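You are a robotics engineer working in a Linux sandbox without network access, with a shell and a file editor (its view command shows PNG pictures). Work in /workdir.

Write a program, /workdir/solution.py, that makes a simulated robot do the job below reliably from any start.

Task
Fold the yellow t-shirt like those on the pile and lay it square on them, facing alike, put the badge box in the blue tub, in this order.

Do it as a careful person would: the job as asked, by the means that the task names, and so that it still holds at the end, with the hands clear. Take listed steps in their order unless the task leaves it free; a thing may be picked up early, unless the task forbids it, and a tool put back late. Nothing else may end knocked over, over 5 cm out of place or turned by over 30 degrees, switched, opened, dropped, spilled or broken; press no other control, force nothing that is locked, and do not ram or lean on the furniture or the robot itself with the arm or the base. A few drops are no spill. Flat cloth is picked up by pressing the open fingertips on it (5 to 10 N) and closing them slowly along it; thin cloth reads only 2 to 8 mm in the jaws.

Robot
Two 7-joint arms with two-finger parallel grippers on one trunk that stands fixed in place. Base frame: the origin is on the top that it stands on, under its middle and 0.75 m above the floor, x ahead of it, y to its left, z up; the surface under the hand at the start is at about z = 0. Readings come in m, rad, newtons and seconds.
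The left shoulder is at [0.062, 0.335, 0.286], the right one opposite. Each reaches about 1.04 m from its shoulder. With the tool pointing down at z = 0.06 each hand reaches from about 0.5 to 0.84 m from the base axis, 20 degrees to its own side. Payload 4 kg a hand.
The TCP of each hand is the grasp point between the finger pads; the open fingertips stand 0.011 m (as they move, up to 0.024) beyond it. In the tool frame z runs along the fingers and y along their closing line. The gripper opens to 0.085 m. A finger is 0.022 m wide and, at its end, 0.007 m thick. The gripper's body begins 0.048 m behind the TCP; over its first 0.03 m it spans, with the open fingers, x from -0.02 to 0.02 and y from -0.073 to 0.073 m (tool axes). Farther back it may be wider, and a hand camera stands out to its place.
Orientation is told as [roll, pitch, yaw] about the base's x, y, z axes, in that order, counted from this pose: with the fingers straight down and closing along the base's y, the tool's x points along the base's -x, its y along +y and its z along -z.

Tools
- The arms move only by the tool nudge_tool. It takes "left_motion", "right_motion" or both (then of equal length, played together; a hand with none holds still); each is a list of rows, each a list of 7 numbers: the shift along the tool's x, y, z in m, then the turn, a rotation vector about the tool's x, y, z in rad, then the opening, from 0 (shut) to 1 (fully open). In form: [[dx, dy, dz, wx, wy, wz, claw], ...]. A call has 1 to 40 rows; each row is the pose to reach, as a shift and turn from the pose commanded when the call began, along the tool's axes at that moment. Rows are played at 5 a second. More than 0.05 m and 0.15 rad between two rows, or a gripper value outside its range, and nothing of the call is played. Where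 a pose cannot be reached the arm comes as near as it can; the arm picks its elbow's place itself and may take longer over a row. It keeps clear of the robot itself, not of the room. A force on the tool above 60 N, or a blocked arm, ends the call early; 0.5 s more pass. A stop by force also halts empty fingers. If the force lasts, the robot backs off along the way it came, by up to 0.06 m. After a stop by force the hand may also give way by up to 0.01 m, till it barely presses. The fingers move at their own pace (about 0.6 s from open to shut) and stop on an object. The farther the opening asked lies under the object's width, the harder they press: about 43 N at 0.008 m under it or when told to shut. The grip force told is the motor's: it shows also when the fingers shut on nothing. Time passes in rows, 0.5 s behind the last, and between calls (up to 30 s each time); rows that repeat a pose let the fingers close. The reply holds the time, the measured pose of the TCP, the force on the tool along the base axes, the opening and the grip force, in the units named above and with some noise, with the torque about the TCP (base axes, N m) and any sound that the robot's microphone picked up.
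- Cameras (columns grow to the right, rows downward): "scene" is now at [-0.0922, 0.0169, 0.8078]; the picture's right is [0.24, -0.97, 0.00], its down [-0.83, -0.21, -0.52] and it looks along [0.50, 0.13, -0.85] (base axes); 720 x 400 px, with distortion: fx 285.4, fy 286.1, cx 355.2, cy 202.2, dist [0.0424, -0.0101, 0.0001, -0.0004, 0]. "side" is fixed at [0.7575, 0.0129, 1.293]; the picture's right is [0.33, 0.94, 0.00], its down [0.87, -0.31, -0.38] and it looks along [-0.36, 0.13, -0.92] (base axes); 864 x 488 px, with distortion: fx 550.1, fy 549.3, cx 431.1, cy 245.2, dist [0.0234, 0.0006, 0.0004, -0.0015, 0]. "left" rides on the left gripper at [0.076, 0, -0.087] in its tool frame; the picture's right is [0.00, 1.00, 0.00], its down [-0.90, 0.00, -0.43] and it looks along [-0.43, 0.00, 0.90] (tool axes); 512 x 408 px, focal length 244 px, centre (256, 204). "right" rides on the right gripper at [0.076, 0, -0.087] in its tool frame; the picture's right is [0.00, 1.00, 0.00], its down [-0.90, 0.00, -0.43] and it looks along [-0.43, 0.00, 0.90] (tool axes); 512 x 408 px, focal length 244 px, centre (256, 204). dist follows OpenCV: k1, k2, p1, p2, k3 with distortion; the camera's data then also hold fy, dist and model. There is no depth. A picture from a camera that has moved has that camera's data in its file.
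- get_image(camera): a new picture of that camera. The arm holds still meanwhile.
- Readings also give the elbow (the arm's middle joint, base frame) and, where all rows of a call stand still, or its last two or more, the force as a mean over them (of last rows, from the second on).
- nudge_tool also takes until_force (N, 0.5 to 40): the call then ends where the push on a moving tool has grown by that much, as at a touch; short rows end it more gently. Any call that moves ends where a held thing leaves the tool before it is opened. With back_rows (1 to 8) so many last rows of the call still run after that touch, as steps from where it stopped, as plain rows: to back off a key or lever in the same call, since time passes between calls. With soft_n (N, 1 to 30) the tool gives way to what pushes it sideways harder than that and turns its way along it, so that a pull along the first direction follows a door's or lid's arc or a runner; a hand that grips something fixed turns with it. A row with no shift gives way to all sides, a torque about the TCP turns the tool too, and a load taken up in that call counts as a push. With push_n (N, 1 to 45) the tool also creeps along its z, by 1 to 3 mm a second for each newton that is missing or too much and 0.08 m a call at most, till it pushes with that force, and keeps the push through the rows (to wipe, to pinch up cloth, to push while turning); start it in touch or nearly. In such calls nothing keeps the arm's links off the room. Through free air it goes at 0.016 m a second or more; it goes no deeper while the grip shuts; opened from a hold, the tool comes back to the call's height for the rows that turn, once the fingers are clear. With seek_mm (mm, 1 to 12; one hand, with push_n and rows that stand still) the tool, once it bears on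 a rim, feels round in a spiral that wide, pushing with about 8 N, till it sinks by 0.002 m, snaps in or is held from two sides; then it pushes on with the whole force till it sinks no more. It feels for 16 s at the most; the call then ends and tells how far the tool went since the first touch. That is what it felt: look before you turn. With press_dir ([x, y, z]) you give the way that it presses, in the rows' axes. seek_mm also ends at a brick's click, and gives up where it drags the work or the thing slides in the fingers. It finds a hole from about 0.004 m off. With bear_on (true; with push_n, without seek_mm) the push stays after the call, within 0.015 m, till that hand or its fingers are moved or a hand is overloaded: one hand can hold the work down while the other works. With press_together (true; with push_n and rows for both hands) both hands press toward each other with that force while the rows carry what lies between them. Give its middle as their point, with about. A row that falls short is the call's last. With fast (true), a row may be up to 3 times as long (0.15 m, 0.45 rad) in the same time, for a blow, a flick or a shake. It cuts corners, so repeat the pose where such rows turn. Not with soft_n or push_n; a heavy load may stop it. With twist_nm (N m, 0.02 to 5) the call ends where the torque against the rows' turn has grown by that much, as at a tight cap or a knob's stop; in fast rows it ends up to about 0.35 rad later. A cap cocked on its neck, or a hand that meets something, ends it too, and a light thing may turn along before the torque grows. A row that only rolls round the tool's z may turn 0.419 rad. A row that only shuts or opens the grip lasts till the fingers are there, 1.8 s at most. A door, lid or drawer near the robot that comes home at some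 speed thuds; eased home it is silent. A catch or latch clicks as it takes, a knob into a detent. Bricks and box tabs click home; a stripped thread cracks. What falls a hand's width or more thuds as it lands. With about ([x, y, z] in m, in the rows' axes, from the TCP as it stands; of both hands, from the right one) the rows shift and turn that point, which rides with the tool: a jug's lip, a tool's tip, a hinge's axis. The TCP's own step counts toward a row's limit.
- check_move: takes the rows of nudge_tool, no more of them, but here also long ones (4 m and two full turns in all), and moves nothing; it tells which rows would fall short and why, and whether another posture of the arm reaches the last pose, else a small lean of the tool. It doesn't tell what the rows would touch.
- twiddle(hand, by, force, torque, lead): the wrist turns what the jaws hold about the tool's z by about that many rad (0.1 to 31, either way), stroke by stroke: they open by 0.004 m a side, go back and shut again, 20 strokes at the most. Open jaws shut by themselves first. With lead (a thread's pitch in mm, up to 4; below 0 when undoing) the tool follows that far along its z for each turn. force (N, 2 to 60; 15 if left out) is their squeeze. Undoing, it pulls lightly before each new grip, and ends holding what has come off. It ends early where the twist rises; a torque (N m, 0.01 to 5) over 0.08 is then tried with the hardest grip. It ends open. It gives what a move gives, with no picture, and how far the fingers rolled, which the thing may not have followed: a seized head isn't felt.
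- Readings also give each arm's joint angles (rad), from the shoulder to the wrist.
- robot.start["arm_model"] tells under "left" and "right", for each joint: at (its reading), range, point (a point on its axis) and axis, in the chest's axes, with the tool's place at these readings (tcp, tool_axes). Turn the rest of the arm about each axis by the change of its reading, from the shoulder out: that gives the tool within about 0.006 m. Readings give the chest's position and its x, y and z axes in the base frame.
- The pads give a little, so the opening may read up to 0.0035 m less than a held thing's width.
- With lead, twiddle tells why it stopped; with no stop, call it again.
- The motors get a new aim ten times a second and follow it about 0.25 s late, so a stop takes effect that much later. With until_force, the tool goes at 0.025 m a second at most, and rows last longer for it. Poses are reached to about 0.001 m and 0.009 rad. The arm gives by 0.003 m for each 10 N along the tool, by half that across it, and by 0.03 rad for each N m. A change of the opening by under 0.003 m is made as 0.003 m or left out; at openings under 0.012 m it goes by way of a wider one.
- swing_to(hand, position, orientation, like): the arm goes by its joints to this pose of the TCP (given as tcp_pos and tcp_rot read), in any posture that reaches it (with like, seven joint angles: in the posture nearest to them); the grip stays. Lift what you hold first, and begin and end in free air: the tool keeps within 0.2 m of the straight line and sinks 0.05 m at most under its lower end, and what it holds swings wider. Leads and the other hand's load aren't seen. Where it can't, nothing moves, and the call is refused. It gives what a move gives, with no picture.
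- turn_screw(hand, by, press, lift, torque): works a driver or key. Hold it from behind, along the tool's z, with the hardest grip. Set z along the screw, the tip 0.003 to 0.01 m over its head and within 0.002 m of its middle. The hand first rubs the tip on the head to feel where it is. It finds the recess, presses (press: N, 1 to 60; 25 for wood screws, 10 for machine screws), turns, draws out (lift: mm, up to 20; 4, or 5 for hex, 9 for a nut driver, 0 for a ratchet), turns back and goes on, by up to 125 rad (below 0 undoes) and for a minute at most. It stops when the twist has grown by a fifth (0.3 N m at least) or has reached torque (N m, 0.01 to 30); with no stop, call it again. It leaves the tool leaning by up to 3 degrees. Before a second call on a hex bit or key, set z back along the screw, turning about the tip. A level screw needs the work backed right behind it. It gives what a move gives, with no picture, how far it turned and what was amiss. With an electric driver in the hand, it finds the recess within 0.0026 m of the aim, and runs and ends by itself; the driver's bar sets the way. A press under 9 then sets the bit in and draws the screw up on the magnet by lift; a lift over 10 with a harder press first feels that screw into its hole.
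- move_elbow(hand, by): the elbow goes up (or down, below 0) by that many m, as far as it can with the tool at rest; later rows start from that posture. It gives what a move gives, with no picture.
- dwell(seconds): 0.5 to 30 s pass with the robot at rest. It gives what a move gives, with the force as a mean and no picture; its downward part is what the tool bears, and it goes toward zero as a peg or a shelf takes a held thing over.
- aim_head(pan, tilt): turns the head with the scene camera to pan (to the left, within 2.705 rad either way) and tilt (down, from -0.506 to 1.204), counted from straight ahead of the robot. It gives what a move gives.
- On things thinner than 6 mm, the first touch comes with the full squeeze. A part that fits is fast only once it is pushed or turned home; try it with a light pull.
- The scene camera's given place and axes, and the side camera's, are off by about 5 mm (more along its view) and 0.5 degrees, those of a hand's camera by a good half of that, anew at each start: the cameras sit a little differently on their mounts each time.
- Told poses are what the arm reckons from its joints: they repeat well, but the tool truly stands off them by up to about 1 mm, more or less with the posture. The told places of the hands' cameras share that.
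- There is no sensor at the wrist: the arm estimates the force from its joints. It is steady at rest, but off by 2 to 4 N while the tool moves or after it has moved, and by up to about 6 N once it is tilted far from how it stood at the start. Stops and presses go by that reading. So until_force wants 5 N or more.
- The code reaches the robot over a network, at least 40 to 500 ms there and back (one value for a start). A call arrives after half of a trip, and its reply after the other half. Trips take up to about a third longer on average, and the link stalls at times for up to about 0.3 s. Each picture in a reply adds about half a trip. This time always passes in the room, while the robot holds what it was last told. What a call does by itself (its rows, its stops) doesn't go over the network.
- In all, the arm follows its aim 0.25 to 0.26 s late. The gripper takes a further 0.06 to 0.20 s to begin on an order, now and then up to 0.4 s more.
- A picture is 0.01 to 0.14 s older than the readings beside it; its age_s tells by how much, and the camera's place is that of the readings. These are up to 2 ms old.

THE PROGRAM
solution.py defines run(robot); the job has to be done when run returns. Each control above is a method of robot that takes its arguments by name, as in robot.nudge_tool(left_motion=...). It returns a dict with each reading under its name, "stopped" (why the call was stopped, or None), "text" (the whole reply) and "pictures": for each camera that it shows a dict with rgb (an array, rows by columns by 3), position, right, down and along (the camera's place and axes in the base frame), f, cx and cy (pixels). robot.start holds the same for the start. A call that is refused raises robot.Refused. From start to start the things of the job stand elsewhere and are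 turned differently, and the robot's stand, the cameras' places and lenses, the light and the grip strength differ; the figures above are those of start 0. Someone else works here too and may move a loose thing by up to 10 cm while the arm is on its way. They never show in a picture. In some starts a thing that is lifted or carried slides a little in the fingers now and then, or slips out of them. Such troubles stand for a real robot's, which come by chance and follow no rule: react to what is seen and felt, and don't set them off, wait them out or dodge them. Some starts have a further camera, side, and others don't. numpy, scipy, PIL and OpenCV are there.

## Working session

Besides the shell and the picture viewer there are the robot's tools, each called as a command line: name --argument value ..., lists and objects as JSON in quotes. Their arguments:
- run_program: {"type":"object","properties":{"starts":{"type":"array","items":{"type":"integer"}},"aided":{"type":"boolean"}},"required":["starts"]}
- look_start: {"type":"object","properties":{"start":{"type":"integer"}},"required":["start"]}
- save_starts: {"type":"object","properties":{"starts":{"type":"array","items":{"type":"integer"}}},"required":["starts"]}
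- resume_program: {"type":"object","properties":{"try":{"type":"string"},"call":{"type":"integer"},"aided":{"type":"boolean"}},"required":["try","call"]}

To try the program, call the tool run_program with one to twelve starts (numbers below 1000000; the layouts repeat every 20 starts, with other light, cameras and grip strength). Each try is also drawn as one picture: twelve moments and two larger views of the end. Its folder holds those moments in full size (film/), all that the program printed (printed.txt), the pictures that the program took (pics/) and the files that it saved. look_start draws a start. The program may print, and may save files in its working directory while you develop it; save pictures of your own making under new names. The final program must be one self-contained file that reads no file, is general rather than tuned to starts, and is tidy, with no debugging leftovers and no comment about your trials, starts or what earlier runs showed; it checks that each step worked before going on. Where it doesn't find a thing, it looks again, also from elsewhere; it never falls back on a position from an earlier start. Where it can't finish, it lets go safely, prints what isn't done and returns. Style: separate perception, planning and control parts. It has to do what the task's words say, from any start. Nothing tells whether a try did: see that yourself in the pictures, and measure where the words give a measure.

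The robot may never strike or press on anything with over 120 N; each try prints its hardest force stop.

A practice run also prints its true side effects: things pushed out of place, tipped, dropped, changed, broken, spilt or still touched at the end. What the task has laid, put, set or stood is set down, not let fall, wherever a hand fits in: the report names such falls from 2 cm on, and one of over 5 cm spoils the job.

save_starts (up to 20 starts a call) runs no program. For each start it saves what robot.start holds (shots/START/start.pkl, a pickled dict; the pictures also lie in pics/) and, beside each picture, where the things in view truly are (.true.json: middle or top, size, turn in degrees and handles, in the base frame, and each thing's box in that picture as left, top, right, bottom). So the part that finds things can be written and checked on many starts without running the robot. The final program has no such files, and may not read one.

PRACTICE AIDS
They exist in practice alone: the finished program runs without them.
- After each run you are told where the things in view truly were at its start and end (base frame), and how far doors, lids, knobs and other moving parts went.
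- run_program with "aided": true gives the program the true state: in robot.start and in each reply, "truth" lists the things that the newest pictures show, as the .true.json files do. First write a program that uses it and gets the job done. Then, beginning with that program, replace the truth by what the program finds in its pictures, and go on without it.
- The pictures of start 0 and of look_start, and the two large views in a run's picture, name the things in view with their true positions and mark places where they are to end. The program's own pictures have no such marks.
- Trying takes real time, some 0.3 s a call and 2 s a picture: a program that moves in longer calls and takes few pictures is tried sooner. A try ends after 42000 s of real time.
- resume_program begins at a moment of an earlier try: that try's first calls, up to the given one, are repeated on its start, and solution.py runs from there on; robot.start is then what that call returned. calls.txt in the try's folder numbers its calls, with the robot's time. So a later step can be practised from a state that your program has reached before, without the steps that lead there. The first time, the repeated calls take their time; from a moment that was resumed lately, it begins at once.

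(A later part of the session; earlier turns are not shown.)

```bash
cd /workdir; cat src/c_planning.py src/d_control.py
```

```text
# ================================================================ planning
# A waypoint holds the place of the shut fingertips, the azimuth that the fingers point to, their
# dip below level, their roll, and the gap between the jaws. With no roll the jaws close along a
# level line and the camera is on top or on the far side. Yaw is where the camera's side points
# when the tool is set upright; the jaws close across it.

PINCH_GAP = 0.045
DEEP_PINCH_GAP = 0.07           # gathers a ridge tall enough to take the layer underneath along
EDGE_GRIP = 0.018               # how far inside the cloth's edge a finger's middle is set
COLLAR_GRIPS = ((0.09, 0.04), (0.09, 0.07), (0.09, 0.11), (0.09, 0.16))
ELBOWS_OUT = 40.0               # how far the tools lean apart when one hand is behind the other
HANGING_SKEW = 0.008            # how far the halved shirt's far side hangs toward the collar
LOOP_ROOM = 0.026               # the first flap is laid so much farther out, as its fold stands in a loop
LAY_TURNS = (6.5, -1.5)         # of the hands' line as they lay either flap; the cross fold's loop is the widest
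TRAILING = 35.0                 # how far the tools lean over while they tuck a flap under


def tool_axes(azimuth, dip, roll):
    a, d = np.radians([azimuth, dip])
    z = np.array([np.cos(d) * np.cos(a), np.cos(d) * np.sin(a), -np.sin(d)])
    x = np.array([np.sin(d) * np.cos(a), np.sin(d) * np.sin(a), np.cos(d)])
    return np.stack([x, np.cross(z, x), z], 1) @ Rotation.from_rotvec([0, 0, np.radians(roll)]).as_matrix()


def tip_shortfall(gap):
    """How far the fingertips stand back from their shut place at this gap."""
    return float(np.interp(gap, [0.013, 0.029, 0.042, 0.059, 0.072, 0.085], [0, 0.0004, 0.002, 0.005, 0.0083, 0.013]))


def outward(hand, point):
    return heading(np.asarray(point)[:2] - SHOULDER[hand][:2])


def steepest_dip(hand, point, azimuth, lean=125.0, wish=90.0):
    """The dip nearest to a wish that keeps the wrist in easy reach, and by how much that fails."""
    dips = np.arange(90 - lean, 90.1 + min(lean, 35), 0.5)
    d = np.radians(dips)
    fingers = np.c_[np.outer(np.cos(d), direction(azimuth)), -np.sin(d)]
    wrists = np.asarray(point) - WRIST_TO_TIP * fingers - SHOULDER[hand]
    reach = np.linalg.norm(wrists, axis=1)
    level = np.linalg.norm(wrists[:, :2], axis=1)
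    at_wrist = np.arccos(np.clip((reach ** 2 + FOREARM ** 2 - UPPER_ARM ** 2) / (2 * reach * FOREARM), -1, 1))
    slope = np.arctan2(wrists[:, 2], level) - at_wrist
    forearms = np.c_[wrists[:, :2] * (np.cos(slope) / level)[:, None], np.sin(slope)]
    bend = np.degrees(np.arccos(np.clip((forearms * fingers).sum(1), -1, 1)))
    excess = (np.maximum(np.maximum(reach - WRIST_REACH[1], WRIST_REACH[0] - reach), 0)
              + 0.0035 * np.maximum(bend - WRIST_BEND, 0))
    best = np.argmin(excess * 1e5 + abs(dips - wish))
    return float(dips[best]), float(excess[best])


def upright(hand, point, yaw=None, gap=0.0, aside=0.0):
    """The waypoint at a point with the tool as upright as the arm allows.

    With `aside`, up to 1, the tool leans toward the arm's own side, to leave room for the other arm.
    """
    azimuth = outward(hand, point)
    azimuth += aside * (-90 * SIDE[hand] - azimuth) / 2
    roll = 0.0 if yaw is None else np.clip(azimuth - yaw, -WRIST_ROLL, WRIST_ROLL)
    return np.array([*point, azimuth, steepest_dip(hand, point, azimuth, wish=90 - aside * ELBOWS_OUT)[0], roll, gap])


def shifted(waypoint, by=(0, 0, 0), gap=None):
    return np.r_[waypoint[:3] + by, waypoint[3:6], waypoint[6] if gap is None else gap]


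def leaning(waypoint, azimuth, lean, share):
    """The waypoint with its fingers turned some share of the way to a lean toward an azimuth."""
    if not share:
        return waypoint
    level = (1 - share) * tool_axes(*waypoint[3:6])[:2, 2] + share * np.sin(np.radians(lean)) * direction(azimuth)
    return np.r_[waypoint[:3], heading(level), np.degrees(np.arccos(norm(level))),
                 waypoint[5] + heading(level) - waypoint[3], waypoint[6]]


def easy_yaw(hand, point, yaw, turn=0.0):
    """Of a yaw and its opposite, the one that needs less roll halfway through a coming turn."""
    easiest = outward(hand, point) - turn / 2
    return easiest + wrap(yaw - easiest, 180)


def viewpoint(hand, point, height, yaw=None):
    """The waypoint at a height from which a hand's camera has a point of the table in full sight."""
    def miss(spot):
        waypoint = upright(hand, at_height(spot, height), yaw)
        axes = tool_axes(*waypoint[3:6])
        camera, sight = waypoint[:3] + axes @ CAMERA, axes @ SIGHT
        cramped = max(0.29 - norm(spot - SHOULDER[hand][:2]), 0)
        return norm(point - (camera - sight * camera[2] / sight[2])[:2]) + 10 * cramped

    best = np.asarray(point, float)
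    for step in (0.08, 0.08, 0.04, 0.02, 0.01):
        best = min(best + grid((-step, -step), (1.5 * step, 1.5 * step), step).reshape(-1, 2), key=miss)
    return upright(hand, at_height(best, height), yaw, OPEN)


def touching(hand, point, yaw, gap):
    """The waypoint with both open fingertips just on a level point, as near to a yaw as reach allows."""
    for turn in sorted(range(-90, 91, 10), key=abs):
        azimuth = easy_yaw(hand, point, yaw + turn)
        dip, excess = steepest_dip(hand, point, azimuth, lean=25.0)
        if excess < 0.008:
            fingers = tool_axes(azimuth, dip, 0)[:, 2]
            edge = (0, 0, FINGER_WIDTH / 2 * abs(np.cos(np.radians(dip))))
            return np.array([*(point + tip_shortfall(gap) * fingers + edge), azimuth, dip, azimuth - yaw - turn, gap])
    raise Trouble('a spot on the table is out of reach')


def resample(keys, rows, calm):
    """One key a row along straight legs. `calm` rows are averaged, so hanging cloth does not swing."""
    times = np.r_[0, np.cumsum(rows)]
    count = max(1, int(np.ceil(times[-1] - 1e-6)))
    track = np.array([np.interp(np.linspace(0, times[-1], count + 1)[1:], times, column) for column in keys.T]).T
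    padded = np.vstack([keys[:1]] * (calm - 1) + [track] + [keys[-1:]] * (calm - 1))
    return np.array([padded[i:i + calm].mean(0) for i in range(count + calm - 1)])


class Hold:
    """Two hands that keep a line of cloth taut.

    A stance is the line's middle and its heading from the right hand to the left one. A fifth number,
    up to 1, makes the fingers point to the left of that line. `twist` is each tool's yaw from the heading.
    """

    def __init__(self, waypoints):
        left, right = waypoints['left'], waypoints['right']
        self.stance = np.r_[(left[:3] + right[:3]) / 2, wrap(heading(left - right) - 90) + 90]
        self.span = norm((left - right)[:2])
        self.twist = {hand: waypoints[hand][3] - waypoints[hand][5] - self.stance[3] for hand in HANDS}

    def waypoints(self, stance):
        *middle, line, trail = np.r_[stance, 0][:5]
        half = np.r_[direction(line), 0] * self.span / 2
        aside = direction(line)[0] ** 2 * min(middle[2] / 0.3, 1)
        return {hand: leaning(upright(hand, middle + SIDE[hand] * half, line + self.twist[hand], 0.0, aside),
                              line + 90, TRAILING, trail) for hand in HANDS}

    def tracks(self, stances, speed, calm):
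        keys = np.array([np.r_[stance, 0][:5] for stance in (self.stance, *stances)])
        steps = np.diff(keys, axis=0)
        travel = np.linalg.norm(steps[:, :3], axis=1) + abs(np.radians(steps[:, 3])) * max(self.span / 2, 0.25)
        rows = [self.waypoints(stance) for stance in resample(keys, travel / (speed * ROW_TIME) + 1e-6, calm)]
        return {hand: np.array([row[hand] for row in rows]) for hand in HANDS}


def parked(hand):
    return upright(hand, (0.42, 0.6 * SIDE[hand], 0.4), gap=OPEN)


def overhead(hand, point):
    """The waypoint high over a point, moved out from the shoulder as far as the arm needs."""
    offset = point[:2] - SHOULDER[hand][:2]
    return upright(hand, at_height(SHOULDER[hand][:2] + max(norm(offset), 0.38) * unit(offset), 0.6))


def hanging_pose(hand, z):
    """Where one hand holds the shirt up, in sight of the head and in reach of the other hand."""
    point, azimuth = (0.60, 0.08 * SIDE[hand], z), -45.0 * SIDE[hand]
    return np.array([*point, azimuth, steepest_dip(hand, point, azimuth)[0], 0.0, 0.0])


def reaching_in(hand, point, back, gap):
    """The level pose, camera down and some way back from a point, in which a hand takes hanging cloth."""
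    azimuth = -65.0 * SIDE[hand]
    return np.array([*(point - back * np.r_[direction(azimuth), 0]), azimuth, 0.0, -180.0 * SIDE[hand], gap])


def wheel(start, end, riser):
    """Legs that turn the line between two grips over, without slack or strain; `riser` goes up."""
    sinker = OTHER[riser]
    lines = [pose[riser][:3] - pose[sinker][:3] for pose in (start, end)]
    angles = [np.arctan2(line[1] * SIDE[riser], -line[2]) for line in lines]
    legs = []
    for share in np.linspace(0, 1, 5)[1:]:
        leg = {hand: start[hand] + share * (end[hand] - start[hand]) for hand in HANDS}
        middle = (leg[riser][:3] + leg[sinker][:3]) / 2
        angle = np.interp(share, (0, 1), angles)
        half = np.interp(share, (0, 1), [norm(line[1:]) / 2 for line in lines])
        for hand, sign in ((riser, 1), (sinker, -1)):
            leg[hand][1:3] = middle[1:] + sign * half * np.array([np.sin(angle) * SIDE[riser], -np.cos(angle)])
            leg[hand][4] = min(leg[hand][4], steepest_dip(hand, leg[hand][:3], leg[hand][3])[0])
        legs.append(leg)
    return legs


def shoulder_spots(cloth, place):
    """Where to pinch the shoulders: as far apart as their edges lie flat and free."""
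    spots = []
    for side in (1, -1):
        edge = top_edge(side * np.arange(0.1, 0.23, 0.005))
        flat = edge[np.cumprod(abs(cloth.distance(place.world(edge))) < 0.008 + 0.04 * abs(edge[:, 0])) > 0]
        u = side * max(abs(flat[:, 0]).max(initial=0) - 0.035, 0.11)
        spots.append(cloth.edge(place.world(top_edge(u)), -place.axes[1], 0.02)
                     + (EDGE_GRIP + PINCH_GAP / 2) * place.axes[1])
    return spots


def collar_grip(cloth, place):
    """Hand, spots and yaw to take the shirt beside its collar, from where it unfurls best, or None."""
    hand = 'left' if place.world(COLLAR_GRIPS[0])[1] > 0.36 else 'right'
    spots = place.world(np.multiply(COLLAR_GRIPS, (-SIDE[hand], 1)))
    spots = spots[cloth.distance(spots) < -0.01]
    return (hand, spots, place.angle + 90) if len(spots) else None


def sleeve_grip(cloth, place, zone):
    """Hand, spots and yaw to take the sleeve by which a shirt with its print up is turned over, or None."""
    tip, hem = place.world([top_edge(-HALF_SPAN), (HALF_WIDTH, SHIRT_LENGTH)])
    points = cloth.within(zone)
    points = points[np.linalg.norm(points - tip, axis=1) < 0.12]
    if not len(points):
        return None
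    corner = points[np.linalg.norm(points - hem, axis=1).argmax()]
    return ('left', [corner_spot(points, corner)], heading(hem - tip)) if norm(corner - tip) < 0.08 else None


def end_grips(cloth, fold):
    """Hand, spots and yaw for each end of a doubled shirt; the broader one, which is the sleeve's, comes first."""
    def bulk(grip):
        return (np.linalg.norm(cloth.points[cloth.mask] - grip[1], axis=1) < 0.25).sum()

    return sorted(((hand, [spot], heading(fold[0] - fold[1])) for hand, spot in zip(HANDS, fold)), key=bulk, reverse=True)


def seam_spots(cloth, place, v):
    """Where to pinch the side seams at some v."""
    return [cloth.edge(place.world((side * HALF_WIDTH, v)), side * place.axes[0], 0.09) - side * EDGE_GRIP * place.axes[0]
            for side in (1, -1)]


def fold_line_pinches(spots, goal):
    """For each hand its spot and yaw, to gather a ridge along the line between two spots.

    `goal` is the heading that the hold is going to have.
    """
    right, left = sorted(spots, key=lambda spot: spot[1])
    line = heading(left - right)
    return {hand: (spot, easy_yaw(hand, spot, line, goal - line)) for hand, spot in (('left', left), ('right', right))}


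def zigzag(pile, grips):
    """Stances that let the half-folded shirt down on the pile with both sides tucked under.

    `grips` are the two pinches in the shirt's own coordinates. The long side hangs lowest: its sleeve
    lands first and is laid out to the pile's edge, then the hands come back over it.
    """
    target = collar_place(pile)
    u, v = np.mean(grips, 0) - (DEEP_PINCH_GAP / 2, 0)      # of the cloth at the fingertips
    fold = pile.size[1] / 2 + LOOP_ROOM
    landing, hanging = HALF_SPAN - 2 * fold, u + HALF_SPAN
    path = [(landing, hanging + 0.05, 0), (landing, hanging + 0.02, 0), (0.004 - fold, u + fold - 0.008, 0),
            (0.0, u, 1), (u - 0.01, 0.03, 1), (u, 0.022, 1)]
    return [np.r_[target.world((across, v + HANGING_SKEW * (1 - back))), pile.top + height,
                  wrap(pile.angle - 90) + 90 + LAY_TURNS[back], back] for across, height, back in path]

# ================================================================ control

ELBOW_UP = (0.3, 0.0, 1.5, 0.0, 1.3, 0.0)               # angles of all joints but the first, in rad
REACHING_IN = (-0.6, 0.6, 0.1, 2.0, -1.4, 1.7, -0.5)    # those of an arm whose hand points level and inward
CLOTH_GAPS = (0.0003, 0.03)                             # what shut jaws read with cloth in them


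class Rig:
    """Both arms and the head, driven through waypoints."""

    def __init__(self, robot):
        self.robot = robot
        self.state = robot.start
        self.now = {}
        for hand in HANDS:
            self.now[hand] = np.array([0, 0, 0, 0, 90, 180, min(self.gap(hand), OPEN)], float)
            self._adopt_measured(hand)

    def _order(self, control, **arguments):
        try:
            self.state = control(**arguments)
        except self.robot.Refused as refusal:
            raise Trouble(f'the robot refused a move ({refusal})') from refusal

    def gap(self, hand):
        return float(self.state[hand + '_width'])

    def holds_cloth(self, hand):
        return self.now[hand][6] == 0 and CLOTH_GAPS[0] < self.gap(hand) < CLOTH_GAPS[1]

    def force(self, hand):
        return np.array(self.state[hand + '_force'], float)

    def tip(self, hand):
        return self.now[hand][:3].copy()

    def _measured(self, hand):
        axes = Rotation.from_euler('xyz', self.state[hand + '_tcp_rot']).as_matrix() @ FINGERS_DOWN
        return np.array(self.state[hand + '_tcp_pos']) + TIP * axes[:, 2], axes

    def _adopt_measured(self, hand):
        tip, axes = self._measured(hand)
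        guess = self.now[hand][3:6].copy()

        def misfit(angles):
            return np.r_[Rotation.from_matrix(axes.T @ tool_axes(*angles)).as_rotvec(), 5e-4 * (angles - guess)]

        self.now[hand] = np.r_[tip, least_squares(misfit, guess).x, self.now[hand][6]]

    def swing(self, hand, waypoint, posture):
        """Go to a waypoint by the joints, into the posture nearest to seven joint angles."""
        axes = tool_axes(*waypoint[3:6])
        self._order(self.robot.swing_to, hand=hand, position=(waypoint[:3] - TIP * axes[:, 2]).tolist(),
                    orientation=Rotation.from_matrix(axes @ FINGERS_DOWN).as_euler('xyz').tolist(), like=list(posture))
        self.now[hand] = np.r_[waypoint[:6], self.now[hand][6]]
        self._adopt_measured(hand)

    def unwind(self, hand, waypoint):
        """Swing to a waypoint with the elbow up, or to one near it if the robot finds no way there."""
        for shift in ((0, 0, 0), (0, 0, -0.06), (-0.06, 0, -0.03), (-0.03, -0.08, -0.03)):
            goal = upright(hand, waypoint[:3] + shift)
            try:
                return self.swing(hand, goal, (-float(np.radians(goal[3])) * SIDE[hand], *ELBOW_UP))
            except Trouble as trouble:
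                print(f'Trying again: {trouble}.')
        raise Trouble(f'the {hand} arm cannot be unwound')

    def turn_level(self, hand, waypoint):
        """Bring an empty hand to a level waypoint, by the joints if the robot finds a way."""
        try:
            self.swing(hand, waypoint + (0, 0, 0, 0, 4, 0, 0), REACHING_IN)     # the dip avoids gimbal lock
        except Trouble:
            self.hop({hand: waypoint})

    def settle(self, goals):
        """Go to waypoints with empty hands, and straighten an arm that has wound itself up."""
        self.hop(goals)
        for hand, waypoint in goals.items():
            joints = self.state[hand + '_joint angles']
            if joints[1] < -0.1 or max(abs(joints[2]), abs(joints[4])) > 1.3:
                self.unwind(hand, waypoint)
                self.hop({hand: waypoint})

    def _rows(self, hand, track):
        """Rows for nudge_tool, and whether they are too long for plain rows."""
        track = np.vstack([self.now[hand], track])
        axes = np.array([tool_axes(*waypoint[3:6]) for waypoint in track])
        tcps = track[:, :3] - TIP * axes[:, :, 2]
        turns = Rotation.from_matrix(axes[0].T @ axes)
        too_long = (np.linalg.norm(np.diff(tcps, axis=0), axis=1).max() > 0.049
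                    or (turns[:-1].inv() * turns[1:]).magnitude().max() > 0.145)
        rows = np.c_[(tcps - tcps[0]) @ axes[0], turns.as_rotvec(), np.clip(track[:, 6] / OPEN, 0, 1)]
        return rows[1:].tolist(), bool(too_long)

    def _split_sharp_turns(self, tracks):
        """The tracks with rows put in wherever one row would turn a tool too far."""
        full = {hand: np.vstack([self.now[hand], track]) for hand, track in tracks.items()}
        turns = [Rotation.from_matrix([tool_axes(*waypoint[3:6]) for waypoint in track]) for track in full.values()]
        parts = np.ceil(np.max([(r[:-1].inv() * r[1:]).magnitude() for r in turns], 0) / 0.36 + 1e-9)
        return {hand: resample(track, parts, 1) for hand, track in full.items()}

    def play(self, tracks, **options):
        """Play one waypoint a row; tell whether the hands arrived. Options go to nudge_tool."""
        tracks = self._split_sharp_turns(tracks)
        for first in range(0, len(next(iter(tracks.values()))), 40):
            arguments = dict(options)
            for hand, track in tracks.items():
                arguments[hand + '_motion'], too_long = self._rows(hand, track[first:first + 40])
                if too_long:
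                    arguments['fast'] = True
            self._order(self.robot.nudge_tool, **arguments)
            arrived = not self.state['stopped']
            for hand, track in tracks.items():
                self.now[hand] = track[first:first + 40][-1].copy()
                tip, axes = self._measured(hand)
                askew = Rotation.from_matrix(axes.T @ tool_axes(*self.now[hand][3:6])).magnitude()
                arrived = arrived and norm(tip - self.tip(hand)) < 0.015 and askew < 0.08
            for hand in tracks:
                astray = norm(self._measured(hand)[0] - self.tip(hand)) > 0.003 and norm(self.force(hand)) < 4
                if options or astray or not arrived:
                    self._adopt_measured(hand)
            if not arrived:
                return False
        return True

    def try_move(self, *legs, speed=0.4, calm=1, **options):
        """Play legs in turn. A leg maps hands to waypoints and may set its 'speed' and least 'rows'."""
        hands = [hand for hand in HANDS if any(hand in leg for leg in legs)]
        keys, rows = [np.array([self.now[hand] for hand in hands])], []
        for leg in legs:
            keys.append(np.array([leg.get(hand, last) for hand, last in zip(hands, keys[-1])]))
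            step = keys[-1] - keys[-2]
            turn = abs(np.c_[step[:, 3:6], step[:, 3] - step[:, 5]]).max()
            travel = np.linalg.norm(step[:, :3], axis=1).max() / (leg.get('speed', speed) * ROW_TIME)
            rows.append(np.ceil(max(leg.get('rows', 1), travel, turn / 16) - 1e-6))
        track = resample(np.reshape(keys, (len(keys), -1)), rows, calm)
        return self.play({hand: track[:, 7 * i:7 * i + 7] for i, hand in enumerate(hands)}, **options)

    def move(self, *legs, **options):
        if not self.try_move(*legs, **options):
            raise Trouble('an arm did not get to its place')

    def hop(self, goals, *legs, clearance=0.11):
        """Go to waypoints by way of a safe height, then play further legs."""
        def raised(waypoints):
            return {hand: shifted(waypoints[hand], (0, 0, max(clearance - waypoints[hand][2], 0))) for hand in goals}

        route = [leg for leg, end in ((raised(self.now), self.now), (raised(goals), goals))
                 if any(end[hand][2] < clearance - 0.005 for hand in goals)]
        self.move(*route, goals, *legs)

    def carry(self, hold, *stances, speed=0.3, calm=6):
        """Take a two-handed hold through stances, easing in from the tools' present poses."""
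        tracks = hold.tracks(stances, speed, calm)
        for hand, track in tracks.items():
            fade = np.linspace(1, 0, min(len(track), 8) + 1)[1:, None]
            track[:len(fade), :6] += fade * (self.now[hand] - hold.waypoints(hold.stance)[hand])[:6]
        hold.stance = np.array(stances[-1], float)
        for _ in range(3):
            if self.play(tracks):
                return
            if not all(self.holds_cloth(hand) and norm(self.force(hand)) < 15 for hand in HANDS):
                break
            reached = sum(np.linalg.norm(tracks[hand][:, :3] - self.tip(hand), axis=1) for hand in HANDS).argmin()
            tracks = {hand: track[min(reached + 1, len(track) - 1):] for hand, track in tracks.items()}
        if max(norm(track[-1, :3] - self.tip(hand)) for hand, track in tracks.items()) > 0.03:
            raise Trouble('the hands did not get to their place with the shirt')

    def tauten(self, hold, span):
        """Lift a hold that is too narrow, and widen it to a span or till the cloth between the hands pulls."""
        if span - hold.span < 0.008:
            return
        self.carry(hold, hold.stance + (0, 0, 0.04, 0), calm=1)
        step = np.r_[direction(hold.stance[3]), 0] * (span - hold.span) / 2
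        arrived = self.try_move({hand: shifted(self.now[hand], SIDE[hand] * step) for hand in HANDS},
                                speed=0.02, until_force=5)
        hold.span = norm(self.tip('left') - self.tip('right')) - (0 if arrived else 0.005)

    def withdraw(self):
        """Take the open hands up and aside."""
        self.hop({hand: upright(hand, (0.42, 0.35 * SIDE[hand], 0.35), gap=OPEN) for hand in HANDS})

    def _limbs(self, camera):
        """Capsules round the parts of the arms that may stand in a camera's way."""
        limbs = []
        for hand in HANDS:
            if hand != camera:
                tip, axes = self._measured(hand)
                elbow, wrist = np.array(self.state[hand + '_elbow']), tip - WRIST_TO_TIP * axes[:, 2]
                palm = tip - 0.11 * axes[:, 2]
                limbs += [(at_height(SHOULDER[hand], 0), SHOULDER[hand], 0.06), (SHOULDER[hand], elbow, 0.075),
                          (elbow, wrist, 0.07), (wrist, palm, 0.06), (palm, palm + 0.08 * axes[:, 0], 0.06),
                          (palm, tip - 0.02 * axes[:, 2], 0.04 + self.gap(hand) / 2)]
        return limbs

    def look(self, camera):
        picture = self.robot.get_image(camera=camera)['pictures'][camera]
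        return View(picture, self._limbs(camera), self.gap(camera) if camera in HANDS else None)

    def aim_head(self, point):
        offset = np.asarray(point, float) - HEAD
        self._order(self.robot.aim_head, pan=float(np.arctan2(offset[1], offset[0])),
                    tilt=float(np.arctan2(-offset[2], norm(offset[:2]))))
```

```bash
cd /workdir; cat src/e_desk.py src/f_shirt.py
```

```text
# ================================================================ the job: the rigid things

LEFT_ZONE = np.array([[0.1, 0.3], [0.76, 0.94]])    # where the pile, the box and the tub are sought
RIGHT_ZONE = np.array([[0.2, -0.45], [0.6, 0.05]])  # where the basket's middle is sought
BASKET_ASIDE = -0.375           # y of the basket's middle while the shirt is spread out
PILE_NEAR = 0.325               # y of the pile's middle where both hands reach over it
FREE_UP_TO = 0.40               # y up to which the table is needed for the shirt
FREE_FROM = 0.195               # x from which on the fingers are clear of what lies round the arms' feet
OTHER_LOOKS = (((0.0, 0.0), 0.0), ((0.03, -0.06), 0.08), ((-0.06, 0.05), 0.08), ((0.0, -0.12), 0.14))


class Desk:
    """Finds the rigid things, makes room among them, puts them back and moves the box."""

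    def __init__(self, rig):
        self.rig = rig
        self.pile = self.basket = self.box = self.tray = self.tub = None
        self.homes = {}
        self.ink = None                 # the print on the pile's topmost shirt
        self.shirt_end = TABLE[0, 1]    # y up to which yellow cloth is not the pile's

    # ---------------------------------------------------------------- finding

    def search(self, hand, name, point, height, finder, yaw=0.0):
        for shift, rise in OTHER_LOOKS:
            self.rig.hop({hand: viewpoint(hand, np.add(point, shift), height + rise, yaw)})
            found = finder(self.rig.look(hand))
            if found is not None:
                return found
        raise Trouble(f'the {name} is not to be seen')

    def find_pile(self, near, top):
        zone = (np.maximum(near - (0.3, 0.25), (0.0, self.shirt_end)), np.minimum(near + (0.3, 0.25), TABLE[1] + 0.02))
        self.pile = self.search('left', 'pile', near, 0.4, lambda view: find_pile(view, zone, top), 90.0)
        return self.pile

    def find_basket(self):
        middle = RIGHT_ZONE.mean(0)
        self.basket = self.search('right', 'basket', self.basket.origin if self.basket else middle, 0.42,
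                                  lambda view: find_rim(view, BASKET, middle, 0.25, np.arange(-40, 41, 2)))
        return self.basket

    def find_small_thing(self, name, last, colour, size, foot):
        """Find the box or the tub from close by; if it is not known yet, from afar first."""
        def finder(view):
            return find_block(view, colour, size, foot, LEFT_ZONE)

        last = last or self.search('left', name, LEFT_ZONE.mean(0) + (0.17, 0), 0.36, finder)
        return self.search('left', name, last.origin, 0.2, finder)

    def find_box(self):
        self.box = self.find_small_thing('badge box', self.box, is_red, BOX, FLOOR_THICKNESS)
        return self.box

    def find_tub(self):
        self.tub = self.find_small_thing('blue tub', self.tub, is_blue, TUB, 0.0)
        return self.tub

    def find_tray(self):
        near = (self.tray or self.box).origin
        self.tray = self.search('left', 'tray', near, 0.22,
                                lambda view: find_rim(view, TRAY, near, 0.11, np.arange(-90, 90, 4)))
        return self.tray

    def survey(self):
        """Find everything, and feel how high the pile is."""
        self.rig.unwind('right', viewpoint('right', RIGHT_ZONE.mean(0), 0.42))
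        self.rig.unwind('left', viewpoint('left', LEFT_ZONE.mean(0) + (0.17, 0), 0.36))
        self.rig.aim_head((0.55, 0.085, 0.07))
        self.find_tub()
        self.find_box()
        self.find_tray()
        pile = self.find_pile(LEFT_ZONE.mean(0) + (-0.04, 0.1), 0.04)
        above = upright('left', at_height(pile.origin, pile.top + 0.04), 0.0)
        self.rig.hop({'left': above})
        self.rig.try_move({'left': shifted(above, (0, 0, -0.07))}, speed=0.025, until_force=6)
        self.homes['pile'] = self.find_pile(pile.origin, self.rig.tip('left')[2]).origin.copy()
        self.ink = read_print(self.rig.look('left'), self.pile)

    # ---------------------------------------------------------------- sliding

    def push(self, hand, x, start, end, z, yaw):
        """Push along y with both open fingertips."""
        down, there = (upright(hand, (x, y, z - tip_shortfall(OPEN)), yaw, OPEN) for y in (start, end))
        back = shifted(there, (0, 0.012 * np.sign(start - end), 0))
        self.rig.hop({hand: shifted(down, (0, 0, 0.08))}, clearance=0.18)
        self.rig.try_move({hand: down}, speed=0.025, until_force=8)
        if self.rig.tip(hand)[2] < down[2] + 0.003:
            self.rig.move({hand: down}, {hand: there, 'speed': 0.1}, {hand: back}, {hand: shifted(back, (0, 0, 0.18))})

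    def slide_basket(self, y):
        """Push the basket's left wall from outside or inside till its middle is at y."""
        for _ in range(4):
            basket = self.find_basket()
            self.homes.setdefault('basket', basket.origin.copy())
            if abs(basket.origin[1] - y) < 0.022:
                return
            side = np.sign(basket.origin[1] - y)
            wall = basket.origin[1] + BASKET[1] / 2
            end = y + BASKET[1] / 2 + side * (FINGER_WIDTH / 2 + 0.002)
            self.push('right', basket.origin[0], wall + side * 0.035, end, 0.016, 90.0)
            basket.origin[1] = y
        raise Trouble('the basket does not slide')

    def slide_board(self, y):
        """Push the board under the pile till its middle is at y."""
        for _ in range(4):
            x, now = self.find_pile(self.pile.origin, self.pile.top).origin
            if abs(now - y) < 0.035:
                return
            side = np.sign(now - y)
            edge = side * (BOARD[1] + FINGER_WIDTH) / 2
            self.push('left', x, now + edge + side * 0.025, y + edge, 0.0015, 90.0 * side)
            self.pile.origin[1] += y - now
        raise Trouble('the board does not slide')

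    def bring_pile_up_to(self, shirt_end):
        """Slide the board to where both hands reach over it, but not onto the shirt, which ends at some y."""
        self.shirt_end = shirt_end
        try:
            self.slide_board(max(PILE_NEAR, shirt_end + BOARD[1] / 2))
        finally:
            self.shirt_end = TABLE[0, 1]

    def board_is_home(self):
        return abs(self.pile.origin[1] - self.homes['pile'][1]) < 0.05

    def free_zone(self):
        """The part of the table between the basket and the board."""
        return np.array([(FREE_FROM, self.basket.corners()[:, 1].max() + 0.005),
                         (TABLE[1, 0], self.pile.origin[1] - BOARD[1] / 2)])

    def slide_tray(self, goal):
        """Drag the tray to a point by the box that stands in it."""
        for _ in range(4):
            tray = self.find_tray()
            self.homes.setdefault('tray', tray.origin.copy())
            if norm(tray.origin - goal) < 0.015:
                return
            self.grip_box()
            if not tray.covers(self.box.origin, -0.02):
                self.set_box_down(tray)
            grip = self.rig.now['left']
            play = 0.011 * unit(goal - tray.origin)
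            ends = [upright('left', at_height(point, grip[2]), grip[3] - grip[5], grip[6]) for point in (goal + play, goal)]
            self.rig.move(*({'left': end} for end in ends), speed=0.06)
            self.let_box_go()
            tray.origin, self.box.origin = goal, goal
        raise Trouble('the tray does not slide')

    def make_room(self):
        corners = np.vstack([self.tray.corners(), self.box.corners()])
        board_end = Block(*self.pile.origin, self.pile.angle, BOARD).corners()[:, 0].max()
        if corners[:, 0].min() < board_end + 0.01 or corners[:, 1].min() < FREE_UP_TO:
            extent = np.ptp(self.tray.corners(), axis=0) / 2
            self.slide_tray(np.array([max(self.tray.origin[0], board_end + 0.025 + extent[0]),
                                      self.tub.corners()[:, 1].min() - 0.012 - extent[1]]))
        self.slide_basket(BASKET_ASIDE)

    def put_back(self):
        self.rig.withdraw()
        self.slide_board(self.homes['pile'][1])
        self.slide_basket(self.homes['basket'][1])
        if 'tray' in self.homes:
            self.slide_tray(self.homes['tray'])

    def let_go(self):
        """Stand the box on whatever is under it, if it is in the hand, and lift the hands."""
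        if self.holds_box():
            self.rig.try_move({'left': shifted(self.rig.now['left'], (0, 0, -0.07))}, speed=0.02, until_force=6)
            self.let_box_go()
        self.rig.withdraw()

    # ---------------------------------------------------------------- the box

    def holds_box(self):
        gap = self.rig.gap('left')
        return abs(gap - BOX[1]) < 0.007 and self.rig.state['left_grip_force'] > 5

    def grip_box(self):
        for _ in range(5):
            box = self.find_box()
            yaw = easy_yaw('left', box.origin, box.angle)
            above, down = (upright('left', at_height(box.origin, z), yaw, OPEN) for z in (box.top + 0.02, 0.014))
            self.rig.hop({'left': above})
            again = find_block(self.rig.look('left'), is_red, BOX, FLOOR_THICKNESS, LEFT_ZONE)
            if again is None or norm(again.origin - box.origin) > 0.01:
                continue
            if self.rig.try_move({'left': down}, speed=0.025, until_force=8):
                self.rig.move({'left': shifted(down, gap=BOX[1] - 0.004), 'rows': 4}, {'rows': 2})
                if self.holds_box():
                    return
            self.let_box_go()
        raise Trouble('the badge box cannot be gripped')

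    def set_box_down(self, vessel):
        """Carry the box low over the rims and lower it into the tray or the tub till it stands."""
        grip = self.rig.now['left'].copy()
        over = upright('left', at_height(vessel.origin, grip[2] + TUB[2] + 0.008),
                       easy_yaw('left', vessel.origin, vessel.angle), grip[6])
        self.rig.move({'left': shifted(grip, (0, 0, over[2] - grip[2]))}, {'left': over}, speed=0.12)
        if not self.holds_box():
            raise Trouble('the badge box slipped out')
        self.rig.try_move({'left': shifted(over, (0, 0, grip[2] - over[2] - 0.008))}, speed=0.02, until_force=6)
        if self.rig.tip('left')[2] > grip[2] + 0.02:
            self.rig.hop({'left': shifted(grip, (0, 0, 0.01))}, {'left': grip, 'speed': 0.03}, clearance=over[2])
            raise Trouble('the badge box did not go in')
        self.box.origin = vessel.origin.copy()

    def let_box_go(self):
        loose = shifted(self.rig.now['left'], gap=max(self.rig.gap('left'), BOX[1] + 0.014))
        self.rig.move({'left': loose}, {'rows': 2}, {'left': shifted(loose, (0, 0, 0.09)), 'speed': 0.15})

    def put_box_in_tub(self):
        for _ in range(4):
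            tub = self.find_tub()
            if tub.covers(self.find_box().origin, -0.015):
                return
            self.grip_box()
            try:
                self.set_box_down(tub)
            except Trouble as trouble:
                print(f'Trying again: {trouble}.')
            self.let_box_go()
        raise Trouble('the badge box does not stay in the tub')


# ================================================================ the job: the shirt

PINCH_FORCE = 8.0
DIAGONAL = 0.705                # a shirt that hangs this long is held by two opposite corners
HIGHEST_HOLD = 0.97             # z from which it hangs clear of everything at its full length
LOWEST_REACH = 0.18             # z under which a level hand's camera would meet the basket
TIP_GUESSES = ((0.03, 0.01), (0.035, 0.06), (0.035, -0.035), (0.05, 0.03))     # rise and depth
DOUBLING = ((0.73, 0.155, 0.5, 90), (0.235, 0.155, 0.015, 90))     # stances that lay the shirt doubled
DOUBLED_SPAN = 0.73             # between the hands then
DOUBLED_AREA = 0.17             # it covers less if it is wound round its fold
SPREAD_Y, HALVED_X = 0.045, 0.48    # where the middle line of the flat and of the halved shirt lies
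# (x, z) of the shoulders: the shirt hangs beyond the table and is drawn over its edge, which flattens it.
SPREADING = ((0.77, 0.51), (0.36, 0.14), (0.16, 0.14), (0.15, 0.015))
# (y, z) of the cross fold: both layers are drawn straight while only their ends touch, and then laid down.
HALVING = ((-0.225, 0.41), (-0.205, 0.35), (-0.163, 0.28), (0.0, 0.25), (0.175, 0.025), (0.2, 0.01))
SIDE_FOLD_SLACK = 0.012         # what a side fold's rounding takes up
CROSS_FOLD_SLACK = 0.008        # what the cross fold's rounding adds to the length
HEM_GRIP = 0.055                # how far from the hem it is pinched together with the chest
NEAR_COLLAR = (0.088, 0.122)    # v of that pinch; farther down, the collar would droop
FOLD_GRIP = 0.012               # how far from the cross fold's edge it is pinched
RELIEF_LOOKS = ((0.0, 0.025), (-0.06, -0.01), (0.0, -0.05), (0.06, -0.01))
MOST_STEPS = 40
LAST_FRESH_START = 26           # after so many steps the shirt is left on the pile as it lies


class Folder:
    """Spreads the shirt out, folds it and lays it on the pile."""

    def __init__(self, rig, desk):
        self.rig, self.desk = rig, desk
        self.tried = []
        self.steps = self.tangles = 0
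        self.was_over_pile = self.neat = False

    # ---------------------------------------------------------------- gripping

    def require(self, *hands):
        if not all(self.rig.holds_cloth(hand) for hand in hands):
            raise Trouble('the shirt is not in the fingers')

    def pinch(self, spots, height=0.0, gap=PINCH_GAP):
        """Press the open fingertips on flat cloth and close them along it. Spots: hand -> (point, yaw)."""
        down = {hand: touching(hand, at_height(point, height + 0.004), yaw, gap)
                for hand, (point, yaw) in spots.items()}
        self.rig.hop({hand: shifted(down[hand], (0, 0, 0.04)) for hand in down}, {**down, 'speed': 0.1})
        closing = np.r_[gap, np.linspace(gap, 0.007, int(gap / 0.025) + 2), 0]
        for gaps in (closing, (0, 0)):
            tracks = {hand: np.array([shifted(self.rig.now[hand], gap=step) for step in gaps]) for hand in down}
            if self.rig.play(tracks, push_n=PINCH_FORCE):
                break
        self.require(*down)

    def release(self, *hands):
        """Open the fingers; near the table, draw them out along their length."""
        loose = {hand: shifted(self.rig.now[hand], gap=min(self.rig.gap(hand) + 0.035, OPEN)) for hand in hands}
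        lifted = {hand: shifted(there, -0.11 * (there[2] < 0.2) * tool_axes(*there[3:6])[:, 2]) for hand, there in loose.items()}
        self.rig.try_move(loose, {'rows': 1}, lifted, speed=0.25)

    def put_down(self):
        """Lower whatever the hands hold to the table's middle and let go of it."""
        hands = [hand for hand in HANDS if self.rig.holds_cloth(hand)]
        if hands:
            spots = {hand: (0.45, -0.02 + 0.12 * SIDE[hand] * (len(hands) - 1)) for hand in hands}
            high = max(0.4 if len(hands) > 1 else 0.65, *(self.rig.tip(hand)[2] for hand in hands))
< truncated lines 292-295 >
..., 0.05)))
        self.release(*HANDS)

    # ---------------------------------------------------------------- looking

    def survey(self):
        """Look at the table with both hands and the head, and again from elsewhere if no cloth shows."""
        for shift, rise in OTHER_LOOKS:
            self.rig.settle({hand: viewpoint(hand, np.add((0.43, y), shift), 0.42 + rise, 90.0 * SIDE[hand])
                             for hand, y in (('left', 0.31), ('right', -0.07))})
            cloth = Cloth([self.rig.look(camera) for camera in (*HANDS, 'scene')], self.desk.pile)
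            if cloth.area:
                break
        return cloth

    def look_closely(self, middle, yaw):
        """See half of the shirt in one picture."""
        self.rig.settle({'left': upright('left', (0.46, 0.45, 0.42), gap=OPEN),
                         'right': viewpoint('right', middle, 0.41, easy_yaw('right', middle, yaw))})
        return Cloth([self.rig.look('right')], self.desk.pile)

    def look_at_pile(self):
        """Views of the pile from places side by side."""
        self.rig.hop({'right': upright('right', (0.42, -0.2, 0.35), gap=OPEN)})
        middle, views = viewpoint('left', self.desk.pile.origin, 0.4, 90.0), []
        for shift in RELIEF_LOOKS:
            self.rig.hop({'left': shifted(middle, (*shift, 0))})
            views.append(self.rig.look('left'))
        return views

    # ---------------------------------------------------------------- from a heap to two corners

    def pick_up(self, cloth):
        """Take the heap by a fold on its top; give the hand that has it."""
        rig = self.rig
        hand = 'left' if cloth.thickest_spot()[1] > 0.15 and self.desk.board_is_home() else 'right'
        rig.hop({OTHER[hand]: parked(OTHER[hand]), hand: viewpoint(hand, cloth.thickest_spot(), 0.33)})
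        spot = Cloth([rig.look(hand)], self.desk.pile, 0.05).thickest_spot()
        for z in (0.085, 0.055, 0.03) if cloth.area < 0.12 else ():
            down = upright(hand, at_height(spot, z), gap=0.06)
            rig.try_move({hand: shifted(down, (0, 0, 0.08))}, {hand: down}, {hand: shifted(down, gap=0)}, speed=0.3)
            if rig.holds_cloth(hand):
                return hand
        self.pinch({hand: (spot, outward(hand, spot))})
        return hand

    def pick_up_at(self, hand, spots, yaw, height=0.0):
        """Pinch the shirt at the first of some spots that gives a hold; give the hand that has it."""
        self.rig.hop({OTHER[hand]: parked(OTHER[hand])})
        untried, yaw = iter(spots), easy_yaw(hand, spots[0], yaw)
        persist(lambda: self.pinch({hand: (next(untried), yaw)}, height), lambda: self.release(hand), len(spots))
        return hand

    def hang_up(self, holder, height):
        """Raise the shirt clear of the table, which is then cleared, and make the other hand ready."""
        rig, taker = self.rig, OTHER[holder]
        rig.move({holder: overhead(holder, rig.tip(holder))}, {holder: hanging_pose(holder, height)}, speed=0.35, calm=6)
        self.require(holder)
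        if holder == 'right' and not self.desk.board_is_home():
            self.desk.slide_board(self.desk.homes['pile'][1])
        rig.turn_level(taker, reaching_in(taker, (0.6, 0.1 * SIDE[taker], 0.35), 0.2, OPEN))

    def find_tip(self, holder, rise, depth):
        """Bring the free hand's camera level with the lowest lobe; give its place once it is still."""
        rig, taker, last = self.rig, OTHER[holder], None
        for _ in range(8):
            self.require(holder)
            head = rig.look('scene')
            hanging = hanging_cloth(head, rig.tip(holder), self.desk.pile)
            if not len(hanging):
                continue
            rough = lowest_part(hanging, 0.02)
            height = max(rough[2] + 0.02, LOWEST_REACH)
            if abs(height - rig.tip(taker)[2]) > 0.07:
                rig.move({taker: reaching_in(taker, at_height(rig.tip(holder), height), 0.17, OPEN)})
                continue
            tip = hanging_tip(rig.look(taker), head, rig.tip(holder), self.desk.pile, rise, depth)
            if tip is not None and last is not None and norm(tip - last) < 0.025:
                return (tip + last) / 2
            last = tip
        if last is None:
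            raise Trouble('the end of the hanging shirt is not to be seen')
        return last

    def take_tip(self, holder):
        """Grip the lowest lobe of the hanging shirt with the free hand."""
        rig, taker = self.rig, OTHER[holder]
        for rise, depth in TIP_GUESSES:
            tip = self.find_tip(holder, rise, depth)
            there = reaching_in(taker, tip, -0.02, OPEN)
            rig.try_move({taker: reaching_in(taker, tip, 0.08, OPEN)}, {taker: there, 'speed': 0.2},
                         {taker: shifted(there, gap=0)})
            if rig.holds_cloth(taker):
                return
            rig.move({taker: reaching_in(taker, at_height(rig.tip(holder), tip[2]), 0.17, OPEN)})
        raise Trouble('the end of the hanging shirt cannot be gripped')

    def hand_over(self, holder):
        """Raise the lower grip over the upper one, which then lets go."""
        rig, riser = self.rig, OTHER[holder]
        length = norm(rig.tip(holder) - rig.tip(riser)) - 0.03
        top = hanging_pose(riser, HIGHEST_HOLD)
        below = top[:3] + length * np.array([0, 0.2 * SIDE[holder], -0.98])
        end = {riser: top, holder: reaching_in(holder, below, 0.0, 0.0)}
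        rig.move(*wheel(rig.now, end, riser), speed=0.35, calm=5)
        rig.move({holder: shifted(end[holder], gap=OPEN)}, {'rows': 2},
                 {holder: reaching_in(holder, below, 0.15, OPEN)},
                 {holder: reaching_in(holder, at_height(top, 0.26), 0.17, OPEN)})

    def take_corners(self, holder, has_corner):
        """Regrip by the lowest point till the hands have two opposite corners, and hold them level.

        Which hand has which corner decides the face that is laid down, so the regrips come in pairs.
        """
        rig = self.rig
        for regrips in range(int(has_corner), 6):
            self.take_tip(holder)
            length = norm(rig.tip('left') - rig.tip('right'))
            if regrips % 2 and length > DIAGONAL - 0.012 * (regrips - 1):
                break
            self.hand_over(holder)
            holder = OTHER[holder]
        else:
            raise Trouble('the shirt does not unfurl')
        y = DOUBLING[0][1]
        end = {hand: upright(hand, (0.70, y + SIDE[hand] * length / 2, 0.55), 90.0 * SIDE[hand]) for hand in HANDS}
        rig.move(*wheel(rig.now, end, OTHER[holder]), speed=0.35, calm=5)
        self.require(*HANDS)

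    def lay_doubled(self, holder, height=HIGHEST_HOLD, has_corner=False):
        """Hang the shirt up, take it by two corners and lay it doubled along that diagonal, which bares the shoulders."""
        self.hang_up(holder, height)
        self.tried.clear()
        self.take_corners(holder, has_corner)
        self.rig.carry(Hold(self.rig.now), *DOUBLING, calm=3)
        self.release(*HANDS)

    def shake_out(self, cloth, place, fold=None, height=0.0):
        """Take the shirt by the best spot that shows and lay it doubled. Its place and its fold may be unknown."""
        sleeve = place and self.desk.board_is_home() and sleeve_grip(cloth, place, self.desk.free_zone())
        collar = place and collar_grip(cloth, place)
        if sleeve and self.may_try('take by a sleeve', 2):
            return self.lay_doubled(self.pick_up_at(*sleeve), has_corner=True)
        if collar and self.may_try('take by the collar'):
            return self.lay_doubled(self.pick_up_at(*collar, height))
        if fold:
            end = (*end_grips(cloth, fold), None)[self.tangles % 3]     # by turns, so that no tangle lasts
            self.tangles += 1
            if end:
                return self.lay_doubled(self.pick_up_at(*end), has_corner=True)
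        return self.lay_doubled(self.pick_up(cloth), HIGHEST_HOLD - 0.12)

    def stretch(self, fold):
        """Lift the doubled shirt by its very ends and lay it down again, which draws its neck away from the fold."""
        rig, (x, y, z, line) = self.rig, DOUBLING[0]
        self.pinch(fold_line_pinches(fold, line))
        hold = Hold(rig.now)
        rig.carry(hold, (0.45, y, 0.28, line), (x, y, z - 0.04, line))
        rig.tauten(hold, DOUBLED_SPAN)
        self.require(*HANDS)
        rig.carry(hold, *DOUBLING, calm=3)
        self.release(*HANDS)

    # ---------------------------------------------------------------- spreading and folding

    def spread(self, cloth, place):
        """Lift the shirt by its shoulders and lay it out on its other face, with the hem away from the robot."""
        rig = self.rig
        self.pinch(fold_line_pinches(shoulder_spots(cloth, place), 90))
        hold = Hold(rig.now)
        x, start, _, line = hold.stance
        y = SPREAD_Y + (hold.stance[:2] - place.origin) @ direction(line)
        rig.carry(hold, (max(x, 0.48), (start + y) / 2, 0.3, (line + 90) / 2), (0.62, y, 0.64, 90), (0.78, y, 0.61, 90))
        self.require(*HANDS)
        rig.carry(hold, *((x, y, z, 90) for x, z in SPREADING), calm=3)
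        self.release(*HANDS)

    def fold_in_half(self):
        """Lift the spread shirt by both side seams, turn its chest to the right and lay it down chest up."""
        rig, high = self.rig, HALVING[0][1]
        cloth = self.look_closely(np.array([0.5, SPREAD_Y]), 0.0)
        place = cloth.find_hem()
        if not place or not cloth.shows_ink():
            raise Trouble('the shirt does not lie spread out with its print up')
        spots = seam_spots(cloth, place, self.desk.pile.size[0] - CROSS_FOLD_SLACK)
        span = 2 * (HALF_WIDTH - EDGE_GRIP)
        if not 0.82 < norm(spots[1] - spots[0]) / span < 1.1:
            raise Trouble('the shirt does not lie flat')
        self.pinch(fold_line_pinches(spots, 180))
        hold = Hold(rig.now)
        x, y, _, line = hold.stance
        rig.tauten(hold, span - 0.004)
        rig.carry(hold, (x, y, 0.2, line), (x, y, high, line), (HALVED_X, -0.05, high, 180), (HALVED_X, *HALVING[0], 180))
        self.require(*HANDS)
        rig.carry(hold, *((HALVED_X, y, z, 180) for y, z in HALVING[1:]), speed=0.25, calm=3)
        self.release(*HANDS)

    def lay_on_pile(self, cloth, place):
        """Pinch both layers along one side fold and let the shirt down on the pile in a zigzag."""
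        rig, pile = self.rig, self.desk.pile
        u = pile.size[1] / 2 + SIDE_FOLD_SLACK
        misfits = fold_misfits(cloth, place, pile.size[0])
        fold = pile.size[0] + misfits[1]
        grips = np.array([(u, np.clip(2 * fold - SHIRT_LENGTH + HEM_GRIP, *NEAR_COLLAR)), (u, fold - FOLD_GRIP)])
        self.pinch(fold_line_pinches(place.world(grips), pile.angle), gap=DEEP_PINCH_GAP)
        hold = Hold(rig.now)
        x, y, _, line = hold.stance
        stances = zigzag(pile, grips - (0, misfits.mean() / 2))
        self.was_over_pile = True
        rig.carry(hold, (x - 0.05, y, 0.2, line), (x - 0.12, y, stances[0][2], line), stances[0], speed=0.25)
        self.require(*HANDS)
        rig.carry(hold, *stances[1:], speed=0.2, calm=2)
        self.release(*HANDS)

    # ---------------------------------------------------------------- the whole fold

    def check_on_pile(self):
        """Tell whether the shirt stays on the pile; if it does not lie square, begin it anew."""
        desk, pile = self.desk, self.desk.pile
        views = self.look_at_pile()
        cloth = Cloth(views[:1], None, pile.top + FOLDED_HEIGHT)
        place = cloth.find_print(desk.ink)
        self.neat = bool(place) and lies_square(Relief(views, pile), place, pile)
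        if self.neat or self.steps > LAST_FRESH_START:
            desk.pile = Block(*pile.origin, pile.angle, pile.size + (0, 0, FOLDED_HEIGHT))
            return True
        print('Trying again: the shirt does not lie square.')
        self.shake_out(cloth, place or collar_place(pile), height=pile.top)
        return False

    def next_step(self):
        """Do what the shirt, as it lies, needs next; tell whether it is then on the pile."""
        desk = self.desk
        whole = self.survey()
        if self.was_over_pile and whole.area < 0.015:
            return self.check_on_pile()
        if not whole.area:
            raise Trouble('the shirt is not to be seen')
        place = whole.find_print(desk.ink)
        if place and abs(place.angle) < 35:
            cloth = self.look_closely(place.world((0, 0.22)), place.angle + 90)
            place = cloth.find_print(desk.ink)
            if place and is_halved(cloth, place, desk.pile) and self.may_try('lay on pile'):
                desk.bring_pile_up_to(whole.points[whole.mask][:, 1].max() + 0.012)
                self.lay_on_pile(cloth, place)
                return self.check_on_pile()
        fold = whole.find_fold(desk.free_zone()) if desk.board_is_home() else None
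        neck = whole.find_neck(fold) if fold else None
        if neck and whole.shows_ink():
            place = place or neck
        if neck and not place and self.may_try('spread'):
            self.spread(whole, neck)
            self.fold_in_half()
        elif fold and not place and whole.area > DOUBLED_AREA and self.may_try('stretch', 2):
            self.stretch(fold)
        else:
            self.shake_out(whole, place, fold)
        return False

    def may_try(self, step, times=3):
        """Allow a step only so many times since the shirt was last shaken out."""
        self.tried.append(step)
        return self.tried.count(step) <= times

    def fold(self):
        while self.steps < MOST_STEPS:
            self.steps += 1
            try:
                if self.next_step():
                    return
            except Trouble as trouble:
                print(f'Trying again: {trouble}.')
                self.put_down()
        raise Trouble('the shirt could not be folded')


# ================================================================ the job

def run(robot):
    rig = Rig(robot)
    desk = Desk(rig)
    folder = Folder(rig, desk)
    to_do = [('find the things', lambda: persist(desk.survey, rig.withdraw)),
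             ('make room', lambda: persist(desk.make_room, desk.let_go)),
             ('fold the shirt onto the pile', folder.fold),
             ('put the moved things back', lambda: persist(desk.put_back, desk.let_go)),
             ('put the badge box in the tub', lambda: persist(desk.put_box_in_tub, desk.let_go)),
             ('take the hands away', rig.withdraw)]
    for index, (_, step) in enumerate(to_do):
        try:
            step()
        except Trouble as trouble:
            print(f'Giving up: {trouble}. Not done: ' + ', '.join(name for name, _ in to_do[index:]) + '.')
            return
    print('The badge box is in the tub, and the shirt is on the pile'
          + ('.' if folder.neat else ', but not done neatly.'))
```

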